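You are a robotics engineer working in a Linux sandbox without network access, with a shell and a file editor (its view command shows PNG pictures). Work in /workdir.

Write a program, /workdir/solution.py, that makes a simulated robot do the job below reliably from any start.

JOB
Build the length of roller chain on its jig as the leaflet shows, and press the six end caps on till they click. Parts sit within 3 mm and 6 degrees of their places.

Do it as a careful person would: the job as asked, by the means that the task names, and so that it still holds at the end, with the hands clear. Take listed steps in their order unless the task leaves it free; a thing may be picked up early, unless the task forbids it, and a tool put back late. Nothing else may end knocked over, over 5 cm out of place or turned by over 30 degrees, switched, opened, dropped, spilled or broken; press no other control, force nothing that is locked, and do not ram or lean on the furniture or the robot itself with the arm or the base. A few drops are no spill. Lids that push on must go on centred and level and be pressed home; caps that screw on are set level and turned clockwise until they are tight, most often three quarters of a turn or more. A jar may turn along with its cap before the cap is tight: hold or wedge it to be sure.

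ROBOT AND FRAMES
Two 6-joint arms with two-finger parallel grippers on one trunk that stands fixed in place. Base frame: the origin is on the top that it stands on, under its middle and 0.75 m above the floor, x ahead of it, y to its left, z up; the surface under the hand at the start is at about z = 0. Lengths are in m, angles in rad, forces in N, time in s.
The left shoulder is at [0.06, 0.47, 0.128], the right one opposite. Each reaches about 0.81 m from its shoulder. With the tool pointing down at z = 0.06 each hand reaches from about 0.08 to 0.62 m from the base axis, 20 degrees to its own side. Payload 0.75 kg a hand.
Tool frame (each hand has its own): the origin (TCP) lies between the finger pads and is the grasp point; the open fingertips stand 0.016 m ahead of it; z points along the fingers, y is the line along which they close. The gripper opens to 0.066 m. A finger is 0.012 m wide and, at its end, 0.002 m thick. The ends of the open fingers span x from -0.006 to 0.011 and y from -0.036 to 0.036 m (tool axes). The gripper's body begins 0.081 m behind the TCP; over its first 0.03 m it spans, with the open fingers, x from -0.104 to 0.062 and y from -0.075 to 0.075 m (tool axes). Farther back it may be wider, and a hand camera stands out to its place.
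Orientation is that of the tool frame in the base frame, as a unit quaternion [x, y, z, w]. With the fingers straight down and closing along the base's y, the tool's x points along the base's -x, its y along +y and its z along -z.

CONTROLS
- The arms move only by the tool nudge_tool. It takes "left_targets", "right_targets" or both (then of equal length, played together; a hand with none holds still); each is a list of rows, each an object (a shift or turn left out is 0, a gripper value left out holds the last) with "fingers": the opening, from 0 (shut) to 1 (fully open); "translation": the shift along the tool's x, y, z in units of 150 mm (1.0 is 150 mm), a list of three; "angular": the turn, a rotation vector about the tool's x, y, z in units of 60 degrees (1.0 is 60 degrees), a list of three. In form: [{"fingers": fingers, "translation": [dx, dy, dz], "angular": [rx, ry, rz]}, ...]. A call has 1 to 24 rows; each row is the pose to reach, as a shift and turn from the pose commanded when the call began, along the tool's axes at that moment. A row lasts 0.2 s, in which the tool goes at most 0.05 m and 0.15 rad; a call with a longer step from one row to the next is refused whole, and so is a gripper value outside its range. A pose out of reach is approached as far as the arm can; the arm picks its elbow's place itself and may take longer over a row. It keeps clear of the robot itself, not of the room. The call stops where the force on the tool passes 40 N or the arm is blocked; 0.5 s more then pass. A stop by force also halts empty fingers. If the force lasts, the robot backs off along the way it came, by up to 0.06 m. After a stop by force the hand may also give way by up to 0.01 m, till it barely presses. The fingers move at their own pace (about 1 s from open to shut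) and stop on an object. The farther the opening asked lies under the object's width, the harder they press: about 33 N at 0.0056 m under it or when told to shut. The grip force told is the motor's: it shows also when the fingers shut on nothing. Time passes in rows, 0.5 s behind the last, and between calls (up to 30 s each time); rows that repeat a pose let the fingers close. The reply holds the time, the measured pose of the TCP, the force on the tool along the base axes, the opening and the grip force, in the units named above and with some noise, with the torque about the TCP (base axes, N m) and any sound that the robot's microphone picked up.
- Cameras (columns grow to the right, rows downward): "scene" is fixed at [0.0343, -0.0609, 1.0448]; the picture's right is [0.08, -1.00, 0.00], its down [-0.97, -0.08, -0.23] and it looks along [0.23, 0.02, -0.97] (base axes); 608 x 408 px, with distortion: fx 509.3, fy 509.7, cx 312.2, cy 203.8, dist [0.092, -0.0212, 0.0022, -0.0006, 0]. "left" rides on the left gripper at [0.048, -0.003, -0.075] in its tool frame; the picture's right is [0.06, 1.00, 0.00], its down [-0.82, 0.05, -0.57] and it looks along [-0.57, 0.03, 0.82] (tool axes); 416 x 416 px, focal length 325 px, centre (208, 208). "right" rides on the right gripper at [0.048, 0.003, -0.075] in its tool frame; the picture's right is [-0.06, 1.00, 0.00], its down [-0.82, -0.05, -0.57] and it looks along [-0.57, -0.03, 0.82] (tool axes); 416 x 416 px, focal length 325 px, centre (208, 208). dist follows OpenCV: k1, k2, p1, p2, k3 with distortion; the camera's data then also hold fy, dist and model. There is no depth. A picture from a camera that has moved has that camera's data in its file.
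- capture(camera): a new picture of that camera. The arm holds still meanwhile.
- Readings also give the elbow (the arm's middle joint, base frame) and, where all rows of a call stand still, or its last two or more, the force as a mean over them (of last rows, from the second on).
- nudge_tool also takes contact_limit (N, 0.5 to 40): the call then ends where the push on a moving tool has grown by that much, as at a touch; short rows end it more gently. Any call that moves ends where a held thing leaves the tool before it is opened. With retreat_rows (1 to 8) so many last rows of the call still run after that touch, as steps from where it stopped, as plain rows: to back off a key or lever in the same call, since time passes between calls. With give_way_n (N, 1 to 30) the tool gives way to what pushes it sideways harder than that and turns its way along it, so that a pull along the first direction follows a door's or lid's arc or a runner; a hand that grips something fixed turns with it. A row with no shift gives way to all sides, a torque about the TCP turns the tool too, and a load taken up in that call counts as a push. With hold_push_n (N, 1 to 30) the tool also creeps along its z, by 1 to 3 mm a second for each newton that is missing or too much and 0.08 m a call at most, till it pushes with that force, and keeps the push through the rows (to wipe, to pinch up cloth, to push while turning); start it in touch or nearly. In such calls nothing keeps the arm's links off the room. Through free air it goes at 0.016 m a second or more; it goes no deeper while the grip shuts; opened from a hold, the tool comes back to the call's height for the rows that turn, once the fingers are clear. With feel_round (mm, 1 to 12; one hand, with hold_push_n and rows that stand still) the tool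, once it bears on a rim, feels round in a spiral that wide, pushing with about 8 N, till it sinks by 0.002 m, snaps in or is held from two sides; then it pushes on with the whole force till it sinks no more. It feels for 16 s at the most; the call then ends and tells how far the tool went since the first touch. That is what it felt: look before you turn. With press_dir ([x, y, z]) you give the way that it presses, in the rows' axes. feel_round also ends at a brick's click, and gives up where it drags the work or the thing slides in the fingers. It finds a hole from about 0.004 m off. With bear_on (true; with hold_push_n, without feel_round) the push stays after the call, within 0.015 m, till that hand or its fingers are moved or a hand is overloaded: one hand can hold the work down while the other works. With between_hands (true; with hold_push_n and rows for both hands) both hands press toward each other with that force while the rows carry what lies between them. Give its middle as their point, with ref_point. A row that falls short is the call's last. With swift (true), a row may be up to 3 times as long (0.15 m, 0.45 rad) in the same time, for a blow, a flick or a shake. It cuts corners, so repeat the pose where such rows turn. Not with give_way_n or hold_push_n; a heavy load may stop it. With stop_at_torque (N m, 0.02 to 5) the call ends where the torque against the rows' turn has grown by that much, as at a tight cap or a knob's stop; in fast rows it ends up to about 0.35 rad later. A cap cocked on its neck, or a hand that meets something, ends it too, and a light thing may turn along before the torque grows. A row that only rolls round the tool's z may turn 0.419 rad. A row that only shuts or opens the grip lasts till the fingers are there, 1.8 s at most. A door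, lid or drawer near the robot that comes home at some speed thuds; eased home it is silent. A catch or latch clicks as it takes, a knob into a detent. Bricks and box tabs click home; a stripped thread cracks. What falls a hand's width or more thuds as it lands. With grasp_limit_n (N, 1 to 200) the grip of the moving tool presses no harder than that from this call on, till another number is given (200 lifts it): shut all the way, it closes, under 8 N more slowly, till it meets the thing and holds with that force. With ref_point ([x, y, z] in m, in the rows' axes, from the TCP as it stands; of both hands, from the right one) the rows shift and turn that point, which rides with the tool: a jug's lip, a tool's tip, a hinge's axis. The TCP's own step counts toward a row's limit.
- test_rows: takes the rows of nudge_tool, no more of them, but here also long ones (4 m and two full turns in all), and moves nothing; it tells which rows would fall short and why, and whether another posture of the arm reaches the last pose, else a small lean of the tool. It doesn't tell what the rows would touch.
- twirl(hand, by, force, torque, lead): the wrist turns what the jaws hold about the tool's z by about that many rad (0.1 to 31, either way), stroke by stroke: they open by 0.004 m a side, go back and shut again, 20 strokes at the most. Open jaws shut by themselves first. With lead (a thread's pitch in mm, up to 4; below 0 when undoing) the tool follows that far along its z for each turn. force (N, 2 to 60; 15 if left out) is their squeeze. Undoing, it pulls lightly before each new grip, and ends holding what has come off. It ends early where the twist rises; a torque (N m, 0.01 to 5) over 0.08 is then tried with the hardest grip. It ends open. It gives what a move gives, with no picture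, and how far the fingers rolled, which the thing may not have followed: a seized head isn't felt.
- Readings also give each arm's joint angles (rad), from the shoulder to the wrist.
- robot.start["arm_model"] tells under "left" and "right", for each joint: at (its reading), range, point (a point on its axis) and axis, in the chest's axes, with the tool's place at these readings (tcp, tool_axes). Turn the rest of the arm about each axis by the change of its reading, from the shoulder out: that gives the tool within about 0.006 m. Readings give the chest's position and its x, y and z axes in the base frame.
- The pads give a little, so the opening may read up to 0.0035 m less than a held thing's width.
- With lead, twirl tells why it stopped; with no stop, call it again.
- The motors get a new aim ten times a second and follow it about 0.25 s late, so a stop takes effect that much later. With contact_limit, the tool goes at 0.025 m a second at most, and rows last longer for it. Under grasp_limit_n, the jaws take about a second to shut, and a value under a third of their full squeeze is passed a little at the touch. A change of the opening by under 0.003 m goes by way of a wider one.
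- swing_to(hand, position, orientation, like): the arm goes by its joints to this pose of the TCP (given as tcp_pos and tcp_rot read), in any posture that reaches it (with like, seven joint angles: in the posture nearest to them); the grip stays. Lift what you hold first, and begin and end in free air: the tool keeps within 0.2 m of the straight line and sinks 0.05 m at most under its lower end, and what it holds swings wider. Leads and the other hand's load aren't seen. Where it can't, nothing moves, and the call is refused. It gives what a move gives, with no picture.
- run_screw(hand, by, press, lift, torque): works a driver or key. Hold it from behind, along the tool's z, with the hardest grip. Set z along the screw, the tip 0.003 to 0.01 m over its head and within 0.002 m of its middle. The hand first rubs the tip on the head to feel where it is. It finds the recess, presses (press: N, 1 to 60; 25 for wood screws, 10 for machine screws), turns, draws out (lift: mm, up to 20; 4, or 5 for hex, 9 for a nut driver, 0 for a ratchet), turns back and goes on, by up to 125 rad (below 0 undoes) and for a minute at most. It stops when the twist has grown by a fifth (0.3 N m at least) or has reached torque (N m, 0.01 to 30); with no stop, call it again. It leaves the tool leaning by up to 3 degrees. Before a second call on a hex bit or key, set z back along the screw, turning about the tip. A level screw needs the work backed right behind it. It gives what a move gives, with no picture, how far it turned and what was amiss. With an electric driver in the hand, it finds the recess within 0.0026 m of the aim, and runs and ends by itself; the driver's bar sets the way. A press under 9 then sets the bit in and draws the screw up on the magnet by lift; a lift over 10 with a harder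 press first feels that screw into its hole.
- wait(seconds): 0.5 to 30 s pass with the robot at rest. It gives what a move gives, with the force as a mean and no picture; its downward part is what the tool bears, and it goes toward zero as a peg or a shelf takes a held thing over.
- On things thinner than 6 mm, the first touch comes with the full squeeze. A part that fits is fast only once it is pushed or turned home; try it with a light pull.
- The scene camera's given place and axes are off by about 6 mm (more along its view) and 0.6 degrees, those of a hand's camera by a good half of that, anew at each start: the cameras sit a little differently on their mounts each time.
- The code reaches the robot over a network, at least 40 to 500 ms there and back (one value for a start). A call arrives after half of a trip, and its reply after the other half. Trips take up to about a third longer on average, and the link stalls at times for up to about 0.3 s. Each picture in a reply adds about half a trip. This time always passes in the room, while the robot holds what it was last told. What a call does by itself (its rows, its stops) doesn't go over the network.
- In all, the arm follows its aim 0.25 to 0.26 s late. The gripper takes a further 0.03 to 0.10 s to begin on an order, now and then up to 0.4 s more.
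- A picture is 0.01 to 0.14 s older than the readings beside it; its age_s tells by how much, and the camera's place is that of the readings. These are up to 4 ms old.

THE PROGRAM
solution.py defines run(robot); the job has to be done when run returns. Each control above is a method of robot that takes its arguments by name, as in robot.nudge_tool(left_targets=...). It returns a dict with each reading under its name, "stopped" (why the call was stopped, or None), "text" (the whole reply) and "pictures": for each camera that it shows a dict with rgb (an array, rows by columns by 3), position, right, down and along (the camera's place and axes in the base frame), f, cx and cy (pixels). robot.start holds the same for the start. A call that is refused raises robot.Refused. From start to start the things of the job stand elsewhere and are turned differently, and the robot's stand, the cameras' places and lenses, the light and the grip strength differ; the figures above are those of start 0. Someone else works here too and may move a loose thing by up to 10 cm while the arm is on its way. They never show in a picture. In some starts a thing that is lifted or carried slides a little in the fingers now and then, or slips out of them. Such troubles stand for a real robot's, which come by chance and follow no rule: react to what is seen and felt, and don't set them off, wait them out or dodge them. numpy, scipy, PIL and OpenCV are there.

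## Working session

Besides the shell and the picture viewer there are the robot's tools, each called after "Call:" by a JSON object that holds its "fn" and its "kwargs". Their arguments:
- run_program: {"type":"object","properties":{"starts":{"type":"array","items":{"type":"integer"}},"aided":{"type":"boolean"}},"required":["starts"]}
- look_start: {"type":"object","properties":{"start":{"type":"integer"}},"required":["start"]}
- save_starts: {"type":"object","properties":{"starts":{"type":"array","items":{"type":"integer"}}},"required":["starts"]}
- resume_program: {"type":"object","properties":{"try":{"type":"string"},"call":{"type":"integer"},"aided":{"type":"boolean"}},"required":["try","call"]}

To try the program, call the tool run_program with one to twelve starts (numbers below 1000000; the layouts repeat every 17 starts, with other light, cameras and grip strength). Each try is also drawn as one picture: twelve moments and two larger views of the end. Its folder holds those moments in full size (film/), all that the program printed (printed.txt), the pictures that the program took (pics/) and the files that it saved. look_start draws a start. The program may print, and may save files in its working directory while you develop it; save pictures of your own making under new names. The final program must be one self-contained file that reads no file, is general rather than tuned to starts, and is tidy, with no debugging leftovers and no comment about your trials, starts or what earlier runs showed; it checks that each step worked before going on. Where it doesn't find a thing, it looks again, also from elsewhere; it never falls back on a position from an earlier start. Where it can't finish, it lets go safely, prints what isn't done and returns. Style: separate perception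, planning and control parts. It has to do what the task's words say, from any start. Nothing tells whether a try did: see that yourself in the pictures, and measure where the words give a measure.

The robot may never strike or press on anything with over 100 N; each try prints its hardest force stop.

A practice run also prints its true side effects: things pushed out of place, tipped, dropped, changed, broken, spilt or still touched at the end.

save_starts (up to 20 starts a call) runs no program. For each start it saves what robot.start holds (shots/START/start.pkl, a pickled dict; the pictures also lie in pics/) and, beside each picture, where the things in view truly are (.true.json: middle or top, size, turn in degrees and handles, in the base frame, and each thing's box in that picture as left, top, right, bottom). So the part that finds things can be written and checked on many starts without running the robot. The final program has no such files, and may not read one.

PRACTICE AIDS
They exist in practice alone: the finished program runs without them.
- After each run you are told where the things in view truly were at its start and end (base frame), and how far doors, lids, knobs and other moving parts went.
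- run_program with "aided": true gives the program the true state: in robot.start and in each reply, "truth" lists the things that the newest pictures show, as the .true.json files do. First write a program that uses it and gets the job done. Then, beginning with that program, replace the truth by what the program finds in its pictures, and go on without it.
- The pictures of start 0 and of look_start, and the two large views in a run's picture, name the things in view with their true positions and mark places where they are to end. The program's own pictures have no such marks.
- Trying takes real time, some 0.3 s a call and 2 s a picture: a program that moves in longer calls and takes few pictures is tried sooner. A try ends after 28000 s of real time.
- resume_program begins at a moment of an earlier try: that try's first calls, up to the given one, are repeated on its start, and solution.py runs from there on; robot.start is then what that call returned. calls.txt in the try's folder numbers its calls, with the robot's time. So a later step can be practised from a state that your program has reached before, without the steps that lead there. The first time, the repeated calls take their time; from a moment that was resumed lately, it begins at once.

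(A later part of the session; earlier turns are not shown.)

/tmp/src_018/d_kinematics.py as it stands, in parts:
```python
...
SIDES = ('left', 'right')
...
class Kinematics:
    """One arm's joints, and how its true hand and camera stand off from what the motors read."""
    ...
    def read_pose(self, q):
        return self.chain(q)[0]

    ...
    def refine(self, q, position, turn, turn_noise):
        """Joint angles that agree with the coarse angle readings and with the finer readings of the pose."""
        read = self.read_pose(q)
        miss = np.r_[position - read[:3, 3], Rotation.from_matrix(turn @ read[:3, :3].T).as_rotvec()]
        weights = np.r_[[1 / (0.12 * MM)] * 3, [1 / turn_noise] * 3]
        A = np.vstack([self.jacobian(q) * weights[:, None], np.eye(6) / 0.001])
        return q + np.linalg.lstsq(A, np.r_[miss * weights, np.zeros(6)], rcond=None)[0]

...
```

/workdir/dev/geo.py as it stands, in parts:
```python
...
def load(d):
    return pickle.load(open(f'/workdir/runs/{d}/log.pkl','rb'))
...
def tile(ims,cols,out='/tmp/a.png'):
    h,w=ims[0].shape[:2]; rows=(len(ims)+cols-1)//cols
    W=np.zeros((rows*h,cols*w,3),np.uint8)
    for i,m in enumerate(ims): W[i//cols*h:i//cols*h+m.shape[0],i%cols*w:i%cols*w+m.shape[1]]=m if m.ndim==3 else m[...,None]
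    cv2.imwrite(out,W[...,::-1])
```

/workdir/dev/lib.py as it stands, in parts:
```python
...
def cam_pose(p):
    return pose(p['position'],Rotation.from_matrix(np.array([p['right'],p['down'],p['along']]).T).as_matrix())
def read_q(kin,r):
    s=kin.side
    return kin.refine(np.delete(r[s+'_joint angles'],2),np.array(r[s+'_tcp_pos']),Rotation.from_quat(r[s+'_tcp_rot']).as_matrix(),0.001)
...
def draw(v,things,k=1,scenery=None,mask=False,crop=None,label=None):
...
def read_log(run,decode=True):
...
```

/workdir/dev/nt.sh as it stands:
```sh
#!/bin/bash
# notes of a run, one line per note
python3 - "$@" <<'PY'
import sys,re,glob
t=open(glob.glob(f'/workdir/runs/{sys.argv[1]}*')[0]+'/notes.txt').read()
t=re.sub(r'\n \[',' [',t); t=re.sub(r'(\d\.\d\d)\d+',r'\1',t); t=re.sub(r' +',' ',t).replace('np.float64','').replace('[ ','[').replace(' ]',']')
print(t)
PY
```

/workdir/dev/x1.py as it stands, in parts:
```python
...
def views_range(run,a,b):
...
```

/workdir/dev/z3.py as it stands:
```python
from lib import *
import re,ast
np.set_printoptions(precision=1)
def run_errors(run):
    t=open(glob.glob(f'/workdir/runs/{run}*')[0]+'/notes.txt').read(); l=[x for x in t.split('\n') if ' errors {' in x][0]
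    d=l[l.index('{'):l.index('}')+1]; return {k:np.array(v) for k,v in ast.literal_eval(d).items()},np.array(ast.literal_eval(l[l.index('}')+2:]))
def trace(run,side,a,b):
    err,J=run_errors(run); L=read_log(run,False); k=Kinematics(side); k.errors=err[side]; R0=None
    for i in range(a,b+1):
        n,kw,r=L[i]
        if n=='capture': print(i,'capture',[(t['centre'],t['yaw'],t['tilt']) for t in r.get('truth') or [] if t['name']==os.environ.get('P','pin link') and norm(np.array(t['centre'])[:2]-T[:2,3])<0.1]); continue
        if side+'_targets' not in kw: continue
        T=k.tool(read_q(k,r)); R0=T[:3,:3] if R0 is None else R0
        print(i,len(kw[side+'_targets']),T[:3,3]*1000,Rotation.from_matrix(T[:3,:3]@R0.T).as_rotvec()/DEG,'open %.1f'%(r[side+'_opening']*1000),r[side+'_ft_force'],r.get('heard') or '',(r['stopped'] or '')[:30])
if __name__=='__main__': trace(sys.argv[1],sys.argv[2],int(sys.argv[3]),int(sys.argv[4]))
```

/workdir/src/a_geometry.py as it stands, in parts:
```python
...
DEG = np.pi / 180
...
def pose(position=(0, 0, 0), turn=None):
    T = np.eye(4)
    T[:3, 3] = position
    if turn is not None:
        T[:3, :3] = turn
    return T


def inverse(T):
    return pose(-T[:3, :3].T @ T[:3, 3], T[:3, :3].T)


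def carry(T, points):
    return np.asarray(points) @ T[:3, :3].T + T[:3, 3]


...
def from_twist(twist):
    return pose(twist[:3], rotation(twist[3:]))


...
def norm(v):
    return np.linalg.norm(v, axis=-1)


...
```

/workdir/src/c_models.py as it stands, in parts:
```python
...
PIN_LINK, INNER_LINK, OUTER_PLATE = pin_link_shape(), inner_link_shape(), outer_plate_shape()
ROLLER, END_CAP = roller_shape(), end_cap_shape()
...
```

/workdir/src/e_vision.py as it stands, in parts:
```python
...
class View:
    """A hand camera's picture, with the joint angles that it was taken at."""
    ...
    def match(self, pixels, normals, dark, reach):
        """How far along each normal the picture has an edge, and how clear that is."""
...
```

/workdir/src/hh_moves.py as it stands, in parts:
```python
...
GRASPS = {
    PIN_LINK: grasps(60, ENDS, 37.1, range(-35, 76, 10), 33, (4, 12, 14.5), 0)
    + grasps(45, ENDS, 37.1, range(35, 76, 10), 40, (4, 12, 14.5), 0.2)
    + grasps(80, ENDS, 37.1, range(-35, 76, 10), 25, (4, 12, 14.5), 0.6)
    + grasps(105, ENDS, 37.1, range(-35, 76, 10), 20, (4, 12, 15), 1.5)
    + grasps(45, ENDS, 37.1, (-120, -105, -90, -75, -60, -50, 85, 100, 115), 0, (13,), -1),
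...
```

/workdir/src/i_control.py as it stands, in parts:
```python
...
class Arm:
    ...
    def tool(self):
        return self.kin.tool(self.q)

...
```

View /workdir/runs/022_start140/film.png

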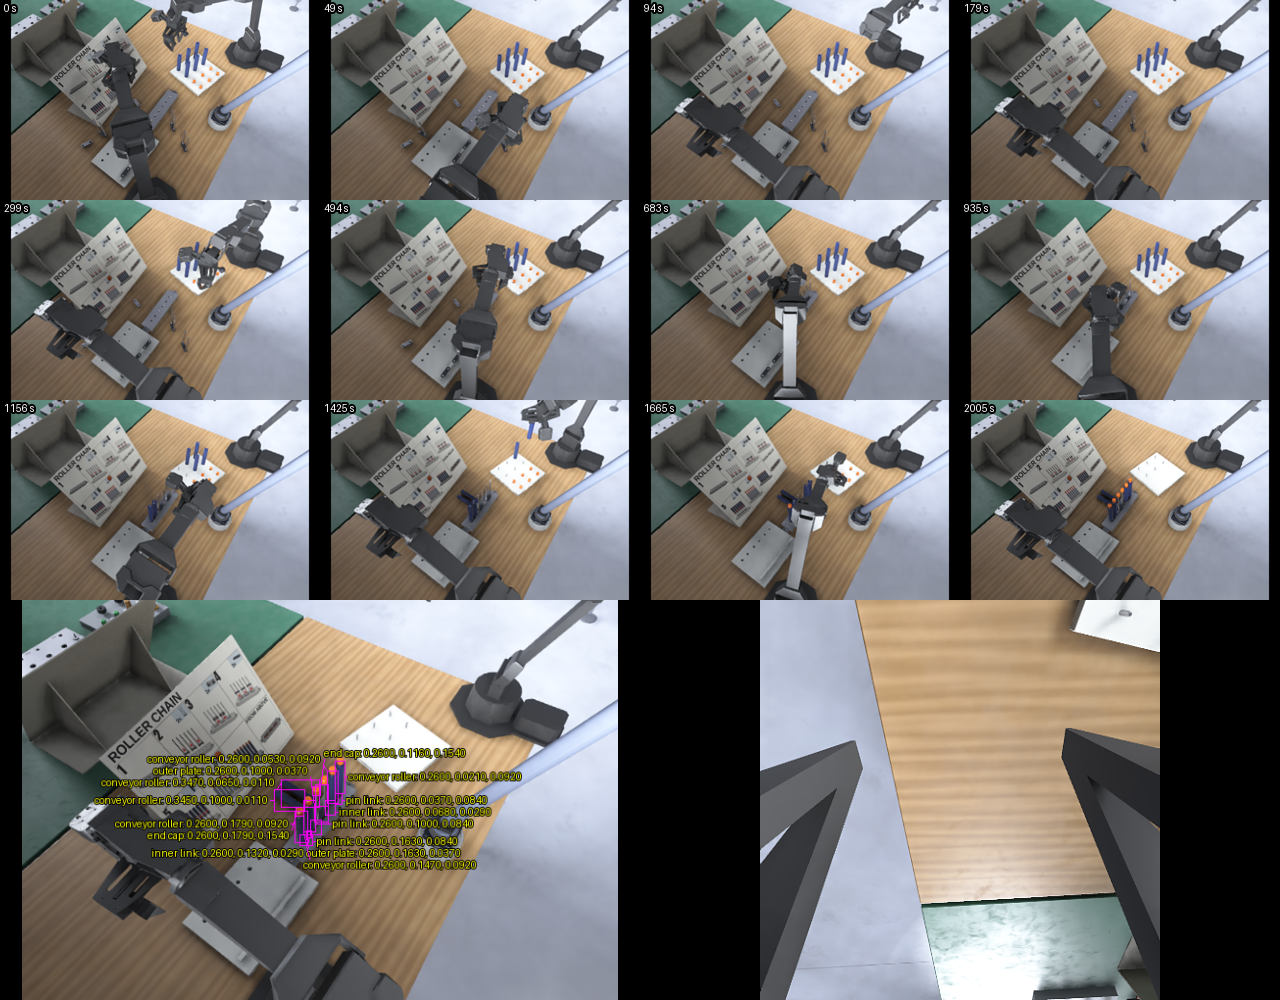

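```bash
cd /workdir/dev; P='conveyor roller' python z3.py 022_start140 right 550 646 | grep -E 'capture' | cut -c1-260; for r in 019_start12[1246] 019_start128 019_start130 022_start1{36,44,50,37,40,42,48,51,52,39,38}; do for d in ../runs/$r; do ./nt.sh $(basename $d); done; done | grep ' seat ' | python -c "
import sys,collections
D=collections.defaultdict(list)
for l in sys.stdin:
    w=l.split(); D[' '.join(w[2:-4])].append((float(w[-3]),float(w[-2]),float(w[-1])))
for k,v in D.items(): v.sort(); print(k,len(v),v[:14],'median',v[len(v)//2])"
```

```text
552 capture [([0.26, 0.179, 0.092], 143.0, 0), ([0.262, 0.115, 0.223], 75.0, 2), ([0.26, 0.147, 0.092], -105.0, 0)]
558 capture [([0.26, 0.179, 0.092], 143.0, 0), ([0.261, 0.118, 0.205], 75.0, 1), ([0.26, 0.147, 0.092], -105.0, 0)]
560 capture [([0.26, 0.179, 0.092], 143.0, 0), ([0.262, 0.118, 0.219], 75.0, 1), ([0.26, 0.147, 0.092], -105.0, 0)]
570 capture [([0.26, 0.179, 0.092], 143.0, 0), ([0.26, 0.117, 0.208], 75.0, 0), ([0.26, 0.147, 0.092], -105.0, 0)]
572 capture [([0.26, 0.179, 0.092], 143.0, 0), ([0.261, 0.116, 0.22], 75.0, 0), ([0.26, 0.147, 0.092], -105.0, 0)]
581 capture [([0.26, 0.179, 0.092], 143.0, 0), ([0.259, 0.117, 0.205], 76.0, 1), ([0.26, 0.147, 0.092], -105.0, 0)]
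583 capture [([0.26, 0.179, 0.092], 143.0, 0), ([0.259, 0.116, 0.222], 80.0, 1), ([0.26, 0.147, 0.092], -105.0, 0)]
588 capture [([0.26, 0.179, 0.092], 143.0, 0), ([0.263, 0.108, 0.206], 79.0, 11), ([0.26, 0.147, 0.092], -105.0, 0)]
600 capture []
602 capture []
604 capture [([0.222, -0.27, 0.07], -105.0, 0), ([0.297, -0.223, 0.07], -105.0, 0), ([0.28, -0.285, 0.07], -105.0, 0)]
606 capture [([0.297, -0.223, 0.07], -105.0, 0)]
609 capture [([0.222, -0.27, 0.07], -105.0, 0), ([0.297, -0.223, 0.07], -105.0, 0), ([0.28, -0.285, 0.07], -105.0, 0)]
630 capture [([0.26, 0.179, 0.092], 142.0, 0), ([0.345, 0.1, 0.011], 87.0, 90), ([0.26, 0.148, 0.092], -106.0, 0), ([0.264, 0.082, 0.228], 70.0, 1)]
639 capture [([0.26, 0.179, 0.092], 142.0, 0), ([0.345, 0.1, 0.011], 87.0, 90), ([0.26, 0.148, 0.092], -106.0, 0), ([0.262, 0.076, 0.206], 69.0, 10)]
pin link 55 [(0.05, 0.05, 3.5), (0.6, 0.6, 0.5), (0.62, 0.62, 0.5), (0.62, 0.62, 0.5), (0.62, 0.62, 0.5), (0.62, 0.62, 0.5), (0.62, 0.62, 0.5), (0.63, 0.63, 0.5), (0.63, 0.63, 0.5), (0.63, 0.63, 0.5), (0.63, 0.63, 0.5), (0.64, 0.64, 0.5), (0.64, 0.64, 0.5), (0.64, 0.64, 0.5)] median (0.66, 0.66, 2.0)
inner link 35 [(0.05, 0.11, 135.5), (0.32, 0.32, -1.0), (0.35, 0.35, -1.0), (0.35, 0.35, -1.0), (0.36, 0.36, -1.0), (0.36, 0.36, -1.0), (0.36, 0.36, -1.0), (0.38, 0.38, -1.0), (0.38, 0.38, -1.0), (0.39, 0.39, -1.0), (0.39, 0.39, -1.0), (0.4, 0.4, -1.0), (0.4, 0.4, -1.0), (0.42, 0.42, -1.0)] median (0.42, 0.42, -1.0)
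outer plate 52 [(0.23, 0.38, 8.0), (0.28, 0.36, 6.5), (0.43, 0.43, 2.0), (0.44, 0.44, 0.5), (0.45, 0.45, 0.5), (0.46, 0.46, 0.5), (0.46, 0.46, 0.5), (0.47, 0.47, -1.0), (0.47, 0.47, 0.5), (0.47, 0.47, 2.0), (0.48, 0.48, 2.0), (0.49, 0.49, 0.5), (0.49, 0.49, 0.5), (0.5, 0.5, 0.5)] median (0.51, 0.51, 0.5)
roller 111 [(-0.11, 0.18, 120.5), (-0.1, 0.14, 105.5), (-0.1, 0.15, 116.0), (-0.1, 0.16, 119.0), (-0.09, -0.02, 107.0), (-0.08, -0.01, 113.0), (-0.08, 0.0, 107.0), (0.06, 0.13, 38.0), (0.13, 0.13, 0.5), (0.18, 0.18, -1.0), (0.21, 0.21, 2.0), (0.63, 0.63, -1.0), (0.66, 0.66, -1.0), (0.66, 0.66, -1.0)] median (0.71, 0.71, 0.5)
end cap 102 [(0.67, 0.67, 0.5), (0.68, 0.68, 0.5), (0.69, 0.69, -1.0), (0.69, 0.69, 0.5), (0.69, 0.69, 0.5), (0.69, 0.69, 0.5), (0.69, 0.69, 0.5), (0.69, 0.69, 0.5), (0.7, 0.7, -1.0), (0.7, 0.7, -1.0), (0.7, 0.7, -1.0), (0.7, 0.7, -1.0), (0.7, 0.7, -1.0), (0.7, 0.7, -1.0)] median (0.73, 0.73, -1.0)
```

```bash
cd /workdir/dev; cat > x6.py <<'E'
"""raw pictures of a run by call number"""
from x1 import *
run=sys.argv[1]; ns=list(map(int,sys.argv[2:])); kins,V,J=views_range(run,min(ns),max(ns))
tile([draw(v,[],1) for v in V if v.n in ns],4)
E
python x6.py 022_start140 552 558 570 581 583 588 630 639 598 602 650 653
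```

```text
(no output)
```

View /tmp/a.png

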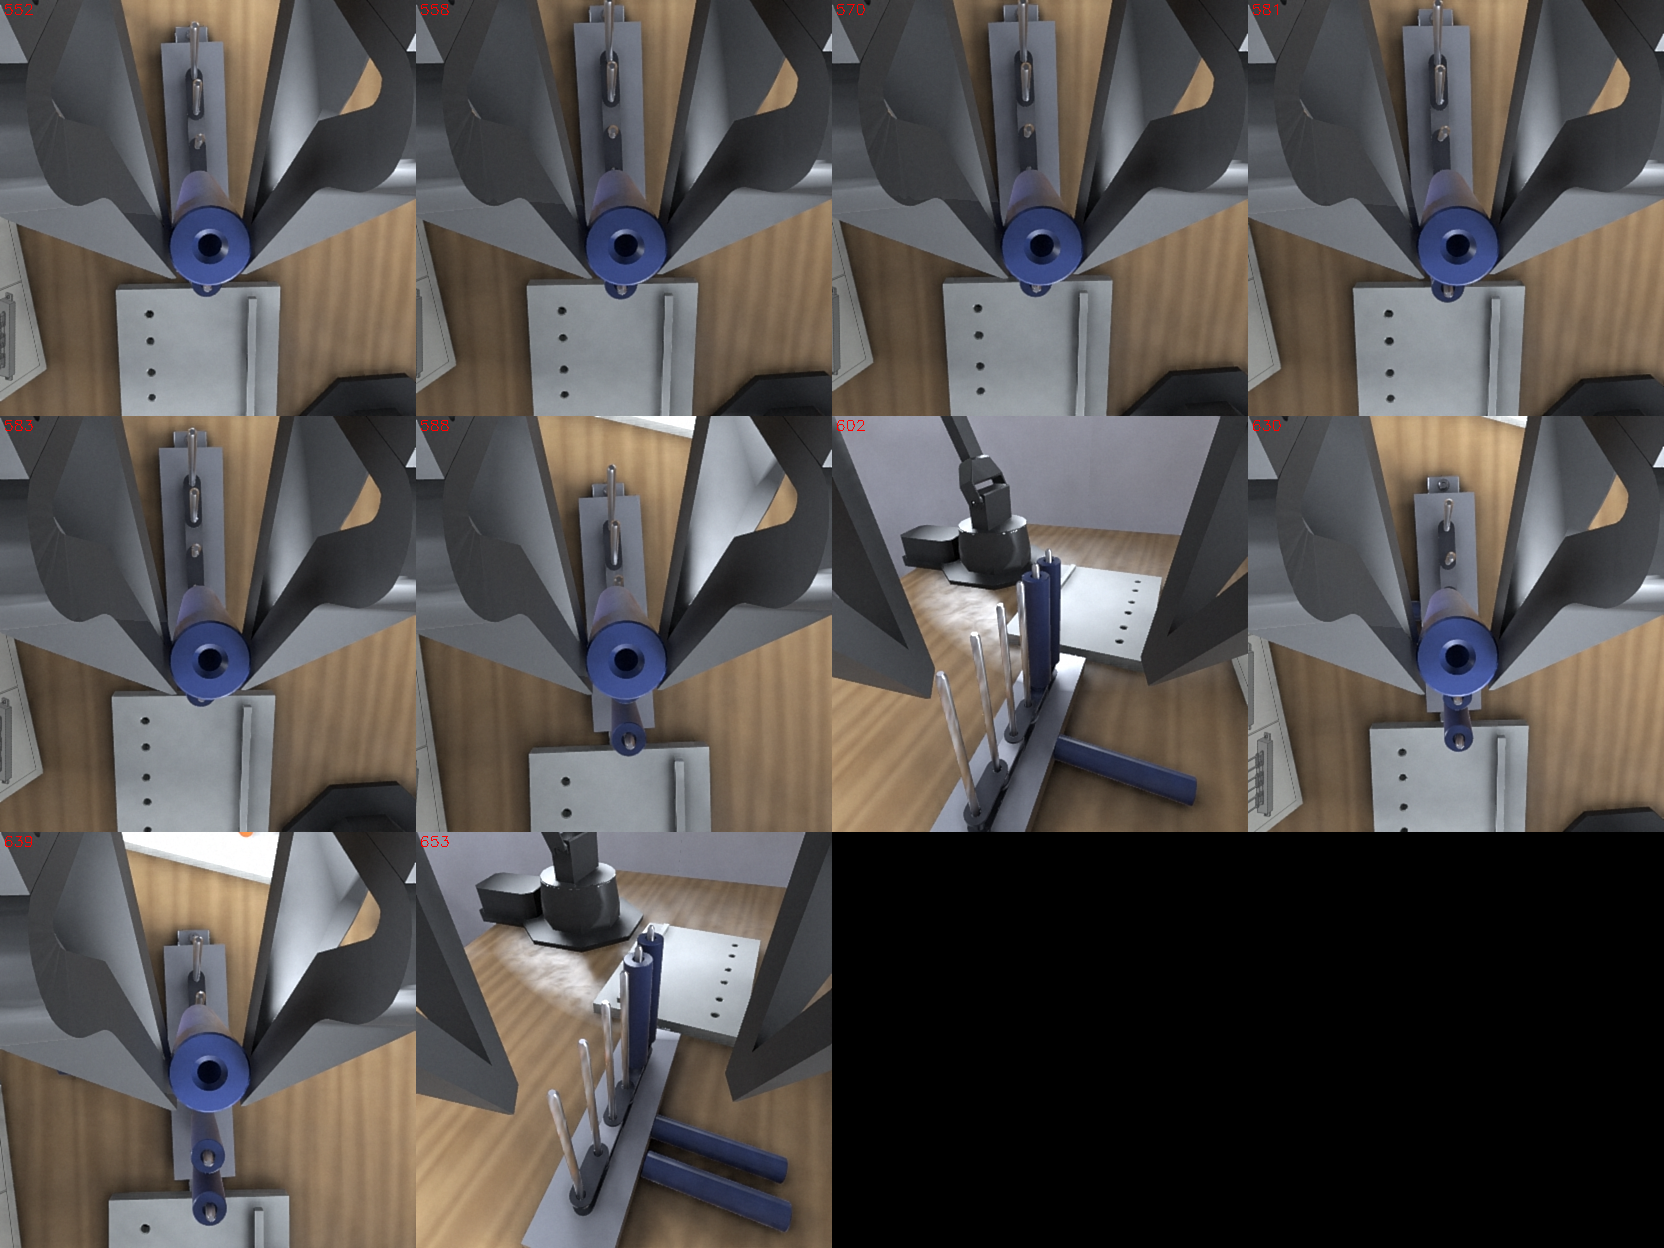

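```bash
cd /workdir/dev; ./nt.sh 022_start150 | sed -n '/MOVE roller 6/,/MOVE end cap 1/p' | cut -c1-130 | grep -v close; ./nt.sh 022_start151 | sed -n '/MOVE roller 2/,/SETBACK/p' | cut -c1-130 | grep -v close | head -50
```

```text
#666 MOVE roller 6 right 1.0 [320.8 -280.4 70.5] slot w 20.5 lean 25 at [0. 0. 96.] deep 4.0
#675 take miss [0.7 -0.5 -0.5] open 19.59
#680 in hand 0.73 [-2.2 -0.3 -0.7 -0.1 -13.3 0.1]
#690 dip [[0.5 -0.4 -5.1]]
#692 in hand 0.61 [-2.2 -0.4 -0.6 -0.1 -13.1 0.2]
#692 enter [0. 0.] [[0.1 0.6 -5.4]]
#693 slid 114.11 [0.9 0.8 111.2]
#695 heard thud, thud
#699 seat roller 6 -0.1 0.16 119.00
#703 seat roller 6 -0.1 0.14 105.5
#707 seat roller 6 -0.1 0.15 116.0
#707 SETBACK roller 6 is not in its place
#781 seat roller 6 -0.11 0.18 120.5
#781 found [0, 0, 0, 0, 6] 2
#816 found [0, 0, 0, 1, 6] 2
#820 side 0.72 [0.3 0.2 -0.3 0.1 0. -0.]
#820 MOVE roller 6 right 4.9 [249.4 -85.3 20.5] slot w 20.5 lean 35 at [0. 0. 96.] deep 9.5
#835 take miss [-1.8 0.7 1.3] open 20.2
#836 !! stopped in row 9 (right hand): the held thing left the tool; the commanded pose is now the measured one []
#836 SETBACK stopped while lifting
#913 seat roller 6 0.06 0.13 38.0
#913 found [0, 0, 0, 0, 6] 2
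#946 found [0, 0, 0, 1, 6] 2
#950 side 0.78 [0.4 0.2 -0. 0.1 -0. 0.]
#950 MOVE roller 6 right 6.8 [252.7 -88.2 20.9] slot w 20.5 lean 75 at [0. 0. 96.] deep 9.5
#964 take miss [-0.1 0. -0.5] open 19.8
#970 in hand 0.85 [0.7 0.1 1.4 0. 0.6 -0.1]
#977 dip [[0.1 0.3 -8.6]]
#978 in hand 0.86 [0.6 0.1 1.6 0. 1.4 -0.1]
#978 enter [0. 0.] [[-1.3 0.3 -8.2]]
#985 slid 111.48 [0.9 0.9 2.1]
#992 seat roller 6 0.68 0.68 -1.0
#997 side 0.83 [0.4 -0.6 -0.4 -0.1 -0.1 -0.]
#997 MOVE end cap 1 left 1.0 [254.3 -157.5 23.5] slot w 15.8 lean 40 at [0. 0. 8.5] deep 12.0
#587 MOVE roller 2 right 1.7 [358.7 -281.7 70.4] slot w 20.5 lean 35 at [0. 0. 96.] deep 4.0
#596 take miss [0.6 -0.2 -1.] open 19.59
#602 in hand 0.75 [1.1 -0.6 0. 0.6 14. -0.5]
#616 dip [[0.3 -0.9 -10.5]]
#617 in hand 0.81 [0.2 -0.7 -0.4 0.6 7.7 -0.6]
#617 enter [0. 0.] [[1.1 -13.6 -9.7]]
#624 slid 109.03 [3.5 0.1 4.6]
#631 seat roller 2 0.13 0.13 0.5
#635 seat roller 2 -0.08 -0.01 113.0
#639 seat roller 2 -0.09 -0.02 107.0
#639 SETBACK roller 2 is not in its place
#756 MOVE roller 2 left 3.3 [427.1 4.5 10.5] slot w 20.5 lean 45 at [0. 0. 96.] deep 9.5
#767 take miss [-3.3 -1.6 0.1] open 19.59
#773 in hand 0.78 [1.4 0.1 -1.1 -0.6 4.2 0.1]
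#787 dip [[0.5 -1.1 -7.2]]
#788 in hand 0.81 [1.5 0. -1.2 -0.6 4.2 0.1]
#788 enter [0. 0.] [[0.1 -0.3 -7.1]]
#796 slid 112.48 [0.4 -0.4 2.2]
#804 seat roller 2 0.77 0.77 0.5
#810 side 0.91 [-0.2 0.1 -0.3 -0.1 -0.2 2.6]
#810 MOVE roller 3 right 0.9 [283.2 -327.7 70.3] slot w 20.5 lean 25 at [0. 0. 96.] deep 4.0
#820 take miss [0.2 0.7 -0.4] open 20.0
#827 in hand 0.76 [0. -0.3 -1. -0.1 -0. -0.1]
#833 dip [[1.1 -0.1 -0.9]]
#835 in hand 0.68 [0. -0.4 -1. -0.1 -0.1 -0.]
#835 enter [0. 0.] [[2.9 -0.4 -4.3]]
#837 in hand 0.66 [0.1 -0.4 -1. -0.1 -0.1 -0.]
#842 dip [[0.8 0.9 0.4]]
#844 in hand 0.73 [0.1 -0.4 -1.1 -0. -0. -0.]
#844 enter [0. 0.] [[1.6 0.9 -4.9]]
#852 slid 114.65 [-0.6 0.6 7.6]
#860 seat roller 3 0.75 0.75 -1.0
#864 side 0.89 [-0. -0.3 0. -0. -0. -0.4]
#864 MOVE roller 4 right 0.4 [341. -344.4 70.5] slot w 20.5 lean 15 at [0. 0. 96.] deep 4.0
#872 take miss [-0.3 0.1 0.1] open 19.59
#877 in hand 0.73 [0.7 -0.4 -0.2 0.2 -1.2 0.]
#883 dip [[-0.1 0.7 -3.8]]
#885 in hand 0.76 [0.8 -0.4 -0.4 0.2 -1.3 0.]
#885 enter [0. 0.] [[-1. 0.5 -9.9]]
#892 slid 109.52 [-0.2 -0.1 4.4]
#900 seat roller 4 0.75 0.75 -1.0
#904 side 0.91 [0.1 0.1 0.1 0.2 0.1 1.1]
#904 MOVE roller 5 right 0.1 [265.7 -390.3 70.8] slot w 20.5 lean 15 at [0. 0. 96.] deep 4.0
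#914 take miss [-0.6 -0.6 -1.5] open 20.0
#919 in hand 0.59 [-0.2 -0.2 1. 2. -0.1 -0.4]
#926 dip [[0. 0.5 -5.5]]
#928 in hand 0.78 [1.9 -0.4 6. 1.9 -1.3 -0.2]
#928 enter [0. 0.] [[0.1 1. -15.6]]
#935 slid 103.89 [0.3 -0.5 3.3]
#943 seat roller 5 0.73 0.73 0.5
```

```bash
cd /workdir/dev; cat > x7.py <<'E'
"""Dataset of in-hand pictures: /tmp/inhand.pkl"""
from x1 import *
import re,subprocess
TN={'roller':'conveyor roller'}
out=[]
for d in sorted(glob.glob('/workdir/runs/019_start*')+glob.glob('/workdir/runs/02[2-9]_start*')):
    run=os.path.basename(d); t=subprocess.run(['./nt.sh',run],capture_output=True,text=True).stdout
    if ' errors {' not in t: continue
    err,J=run_errors(run); L=read_log(run,False); st=L[0][2]; K={s:Kinematics(s) for s in SIDES}
    for s,k in K.items(): k.given_mount=inverse(k.read_pose(read_q(k,st)))@cam_pose(st['pictures'][s]); k.errors=err[s]
    for l in t.split('\n'):
        m=re.match(r'#(\d+) MOVE (.*) \d (left|right) .* w (\S+) lean (\d+) at \[(.*)\] deep (\S+)',l)
        if m: mv=dict(n0=int(m[1]),name=m[2],side=m[3],w=float(m[4]),lean=int(m[5]),at=[float(x) for x in m[6].split()],deep=float(m[7])); first=True
        m=re.match(r'#(\d+) in hand (\S+) \[(.*)\]',l)
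        if m:
            n=int(m[1]); k=K[mv['side']]; r=L[n][2]; last=[x[2] for x in L[:n] if 'left_tcp_pos' in x[2]][-1]; p=r['pictures'][mv['side']]
            T=cam_pose(p)@inverse(k.given_mount); q=k.refine(read_q(k,last),T[:3,3],T[:3,:3],0.0001); tool=k.tool(q)
            tr=[x for x in r.get('truth') or [] if x['name']==TN.get(mv['name'],mv['name']) and norm(np.array(x['centre'])-tool[:3,3])<0.075]
            tr=min(tr,key=lambda x:norm(np.array(x['centre'])-tool[:3,3]),default=None)
            out.append(dict(mv,run=run,n=n,first=first,share=float(m[2]),tw=np.array([float(x) for x in m[3].split()]),pic=p,q=q,opening=last[mv['side']+'_opening'],kin=(k.errors,k.given_mount),truth=tr,tool=tool,J=J)); first=False
pickle.dump(out,open('/tmp/inhand.pkl','wb')); print(len(out))
E
cat > x8.py <<'E'
from lib import *
SH={s.name:s for s in (PIN_LINK,INNER_LINK,OUTER_PLATE,ROLLER,END_CAP)}
D=pickle.load(open('/tmp/inhand.pkl','rb'))
def grasps_of(e):
    return [g for g in GRASPS[SH[e['name']]] if abs(g.width*1000-e['w'])<0.1 and round(np.arccos(-g.pose[2,2])/DEG)==e['lean'] and norm(carry(g.pose,g.pinch)*1000-e['at'])<0.2 and abs(g.pinch[2]*1000-e['deep'])<0.1]
def held_of(e,g): return pose(g.pinch)@from_twist(e['tw']/[1000,1000,1000,57,57,57])@pose(-g.pinch)@inverse(g.pose)
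def grasp_of(e): return max(grasps_of(e),key=lambda g:abs((e['tool']@held_of(e,g))[2,2]))
def view_of(e):
    k=Kinematics(e['side']); k.errors,k.given_mount=e['kin']; p=dict(e['pic']); p['rgb']=cv2.imdecode(np.frombuffer(p['rgb'],np.uint8),cv2.IMREAD_COLOR)
    v=View(p,k,e['q'],e['opening']); v.raw=p['rgb']; v.n=e['n']; return v
if __name__=='__main__':
  import collections; np.set_printoptions(precision=1)
  G=collections.defaultdict(list)
  for e in D:
    if e['truth'] is None: continue
    g=grasp_of(e); T=e['tool']@held_of(e,g); tilt=np.arccos(abs(T[2,2]))/DEG; tt=min(e['truth']['tilt'],180-e['truth']['tilt'])
    d=(carry(T,SH[e['name']].middle)-e['truth']['centre'])*1000
    G[e['name'],e['lean']].append((abs(tilt-tt),abs(e['tw'][4])))
    if abs(tilt-tt)>2.6 : print(e['run'],e['n'],e['name'],e['lean'],e['share'],e['tw'],'tilt %.1f true %d'%(tilt,tt),d)
  for k in sorted(G):
    if k[0]=='roller': a=np.array(G[k]); print(k,len(a),np.percentile(a[:,0],[50,90,100]),np.percentile(a[:,1],[50,90,100]))
E
python x7.py && python x8.py
```

```text
822
019_start128 300 inner link 30 0.65 [-0.6 -0.2  2.1 -0.  -1.2 -0.3] tilt 1.8 true 5 [ 0.5  2.8 -0. ]
019_start128 308 inner link 30 0.65 [-0.5 -0.2  2.   0.1 -1.6 -0.3] tilt 2.3 true 5 [ 1.3  3.1 -0.4]
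019_start130 504 roller 35 0.83 [ 2.   0.2  0.5  0.3 13.4 -0.1] tilt 13.2 true 1 [ 1.1 14.4  2. ]
022_start140 583 roller 45 0.75 [-1.3 -0.3  5.5  1.1  8.2 -0.6] tilt 9.1 true 1 [-0.7  9.8 -3.6]
022_start140 588 roller 45 0.78 [-1.3 -0.5  5.4  1.5  8.2 -0.6] tilt 1.4 true 11 [-1.4  8.6 -4.7]
022_start140 630 roller 45 0.79 [-1.  -0.2  2.2 -0.1  8.4 -0. ] tilt 8.0 true 1 [-0.7  7.3 -0.7]
022_start140 639 roller 45 0.81 [-0.8 -0.1  1.7 -0.1  8.2  0. ] tilt 1.3 true 10 [-1.1  7.3 -1.4]
022_start142 170 pin link 45 0.74 [ 3.2 -0.1 -1.6 -5.1 -4.  -5.4] tilt 3.9 true 1 [-2.3 -0.9 -0.2]
022_start150 680 roller 25 0.73 [ -2.2  -0.3  -0.7  -0.1 -13.3   0.1] tilt 14.1 true 1 [ -2.5 -12.2   0.3]
022_start150 692 roller 25 0.61 [ -2.2  -0.4  -0.6  -0.1 -13.1   0.2] tilt 0.7 true 12 [ -2.  -12.7  -2.9]
022_start151 602 roller 35 0.75 [ 1.1 -0.6  0.   0.6 14.  -0.5] tilt 13.5 true 3 [-2.1 10.2  2.5]
022_start151 617 roller 35 0.81 [ 0.2 -0.7 -0.4  0.6  7.7 -0.6] tilt 8.6 true 12 [-2.4  5.2  0.2]
('roller', 5) 90 [0.4 0.9 1.2] [0.6 1.8 2.4]
('roller', 15) 60 [0.4 0.8 1.2] [0.6 1.4 1.9]
('roller', 25) 20 [ 0.6  2.2 13.1] [ 0.2  2.  13.3]
('roller', 35) 28 [ 0.7  2.3 12.2] [ 0.2  3.5 14. ]
('roller', 45) 30 [0.3 7.1 9.6] [0.9 8.2 8.4]
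('roller', 75) 2 [0.5 0.5 0.6] [1.  1.3 1.4]
```

```bash
cd /workdir; ls; wc -l src/*.py; cat dev/build.sh
```

```text
dev
pics
runs
shots
solution.py
src
start0
   109 src/a_geometry.py
   126 src/b_shape.py
   167 src/c_models.py
    95 src/d_kinematics.py
   267 src/e_vision.py
    59 src/f_calibration.py
   312 src/g_find.py
   118 src/h_planning.py
   240 src/hh_moves.py
   141 src/i_control.py
   170 src/j_hand.py
   252 src/k_job.py
  2056 total
#!/bin/bash
cd /workdir
export LC_ALL=C
if [ "$1" = final ]; then cat src/*.py | grep -v '^ *note(' > solution.py; else cat src/*.py dev/devwrap.py > solution.py; fi
python -c "import solution" && wc -l solution.py
```

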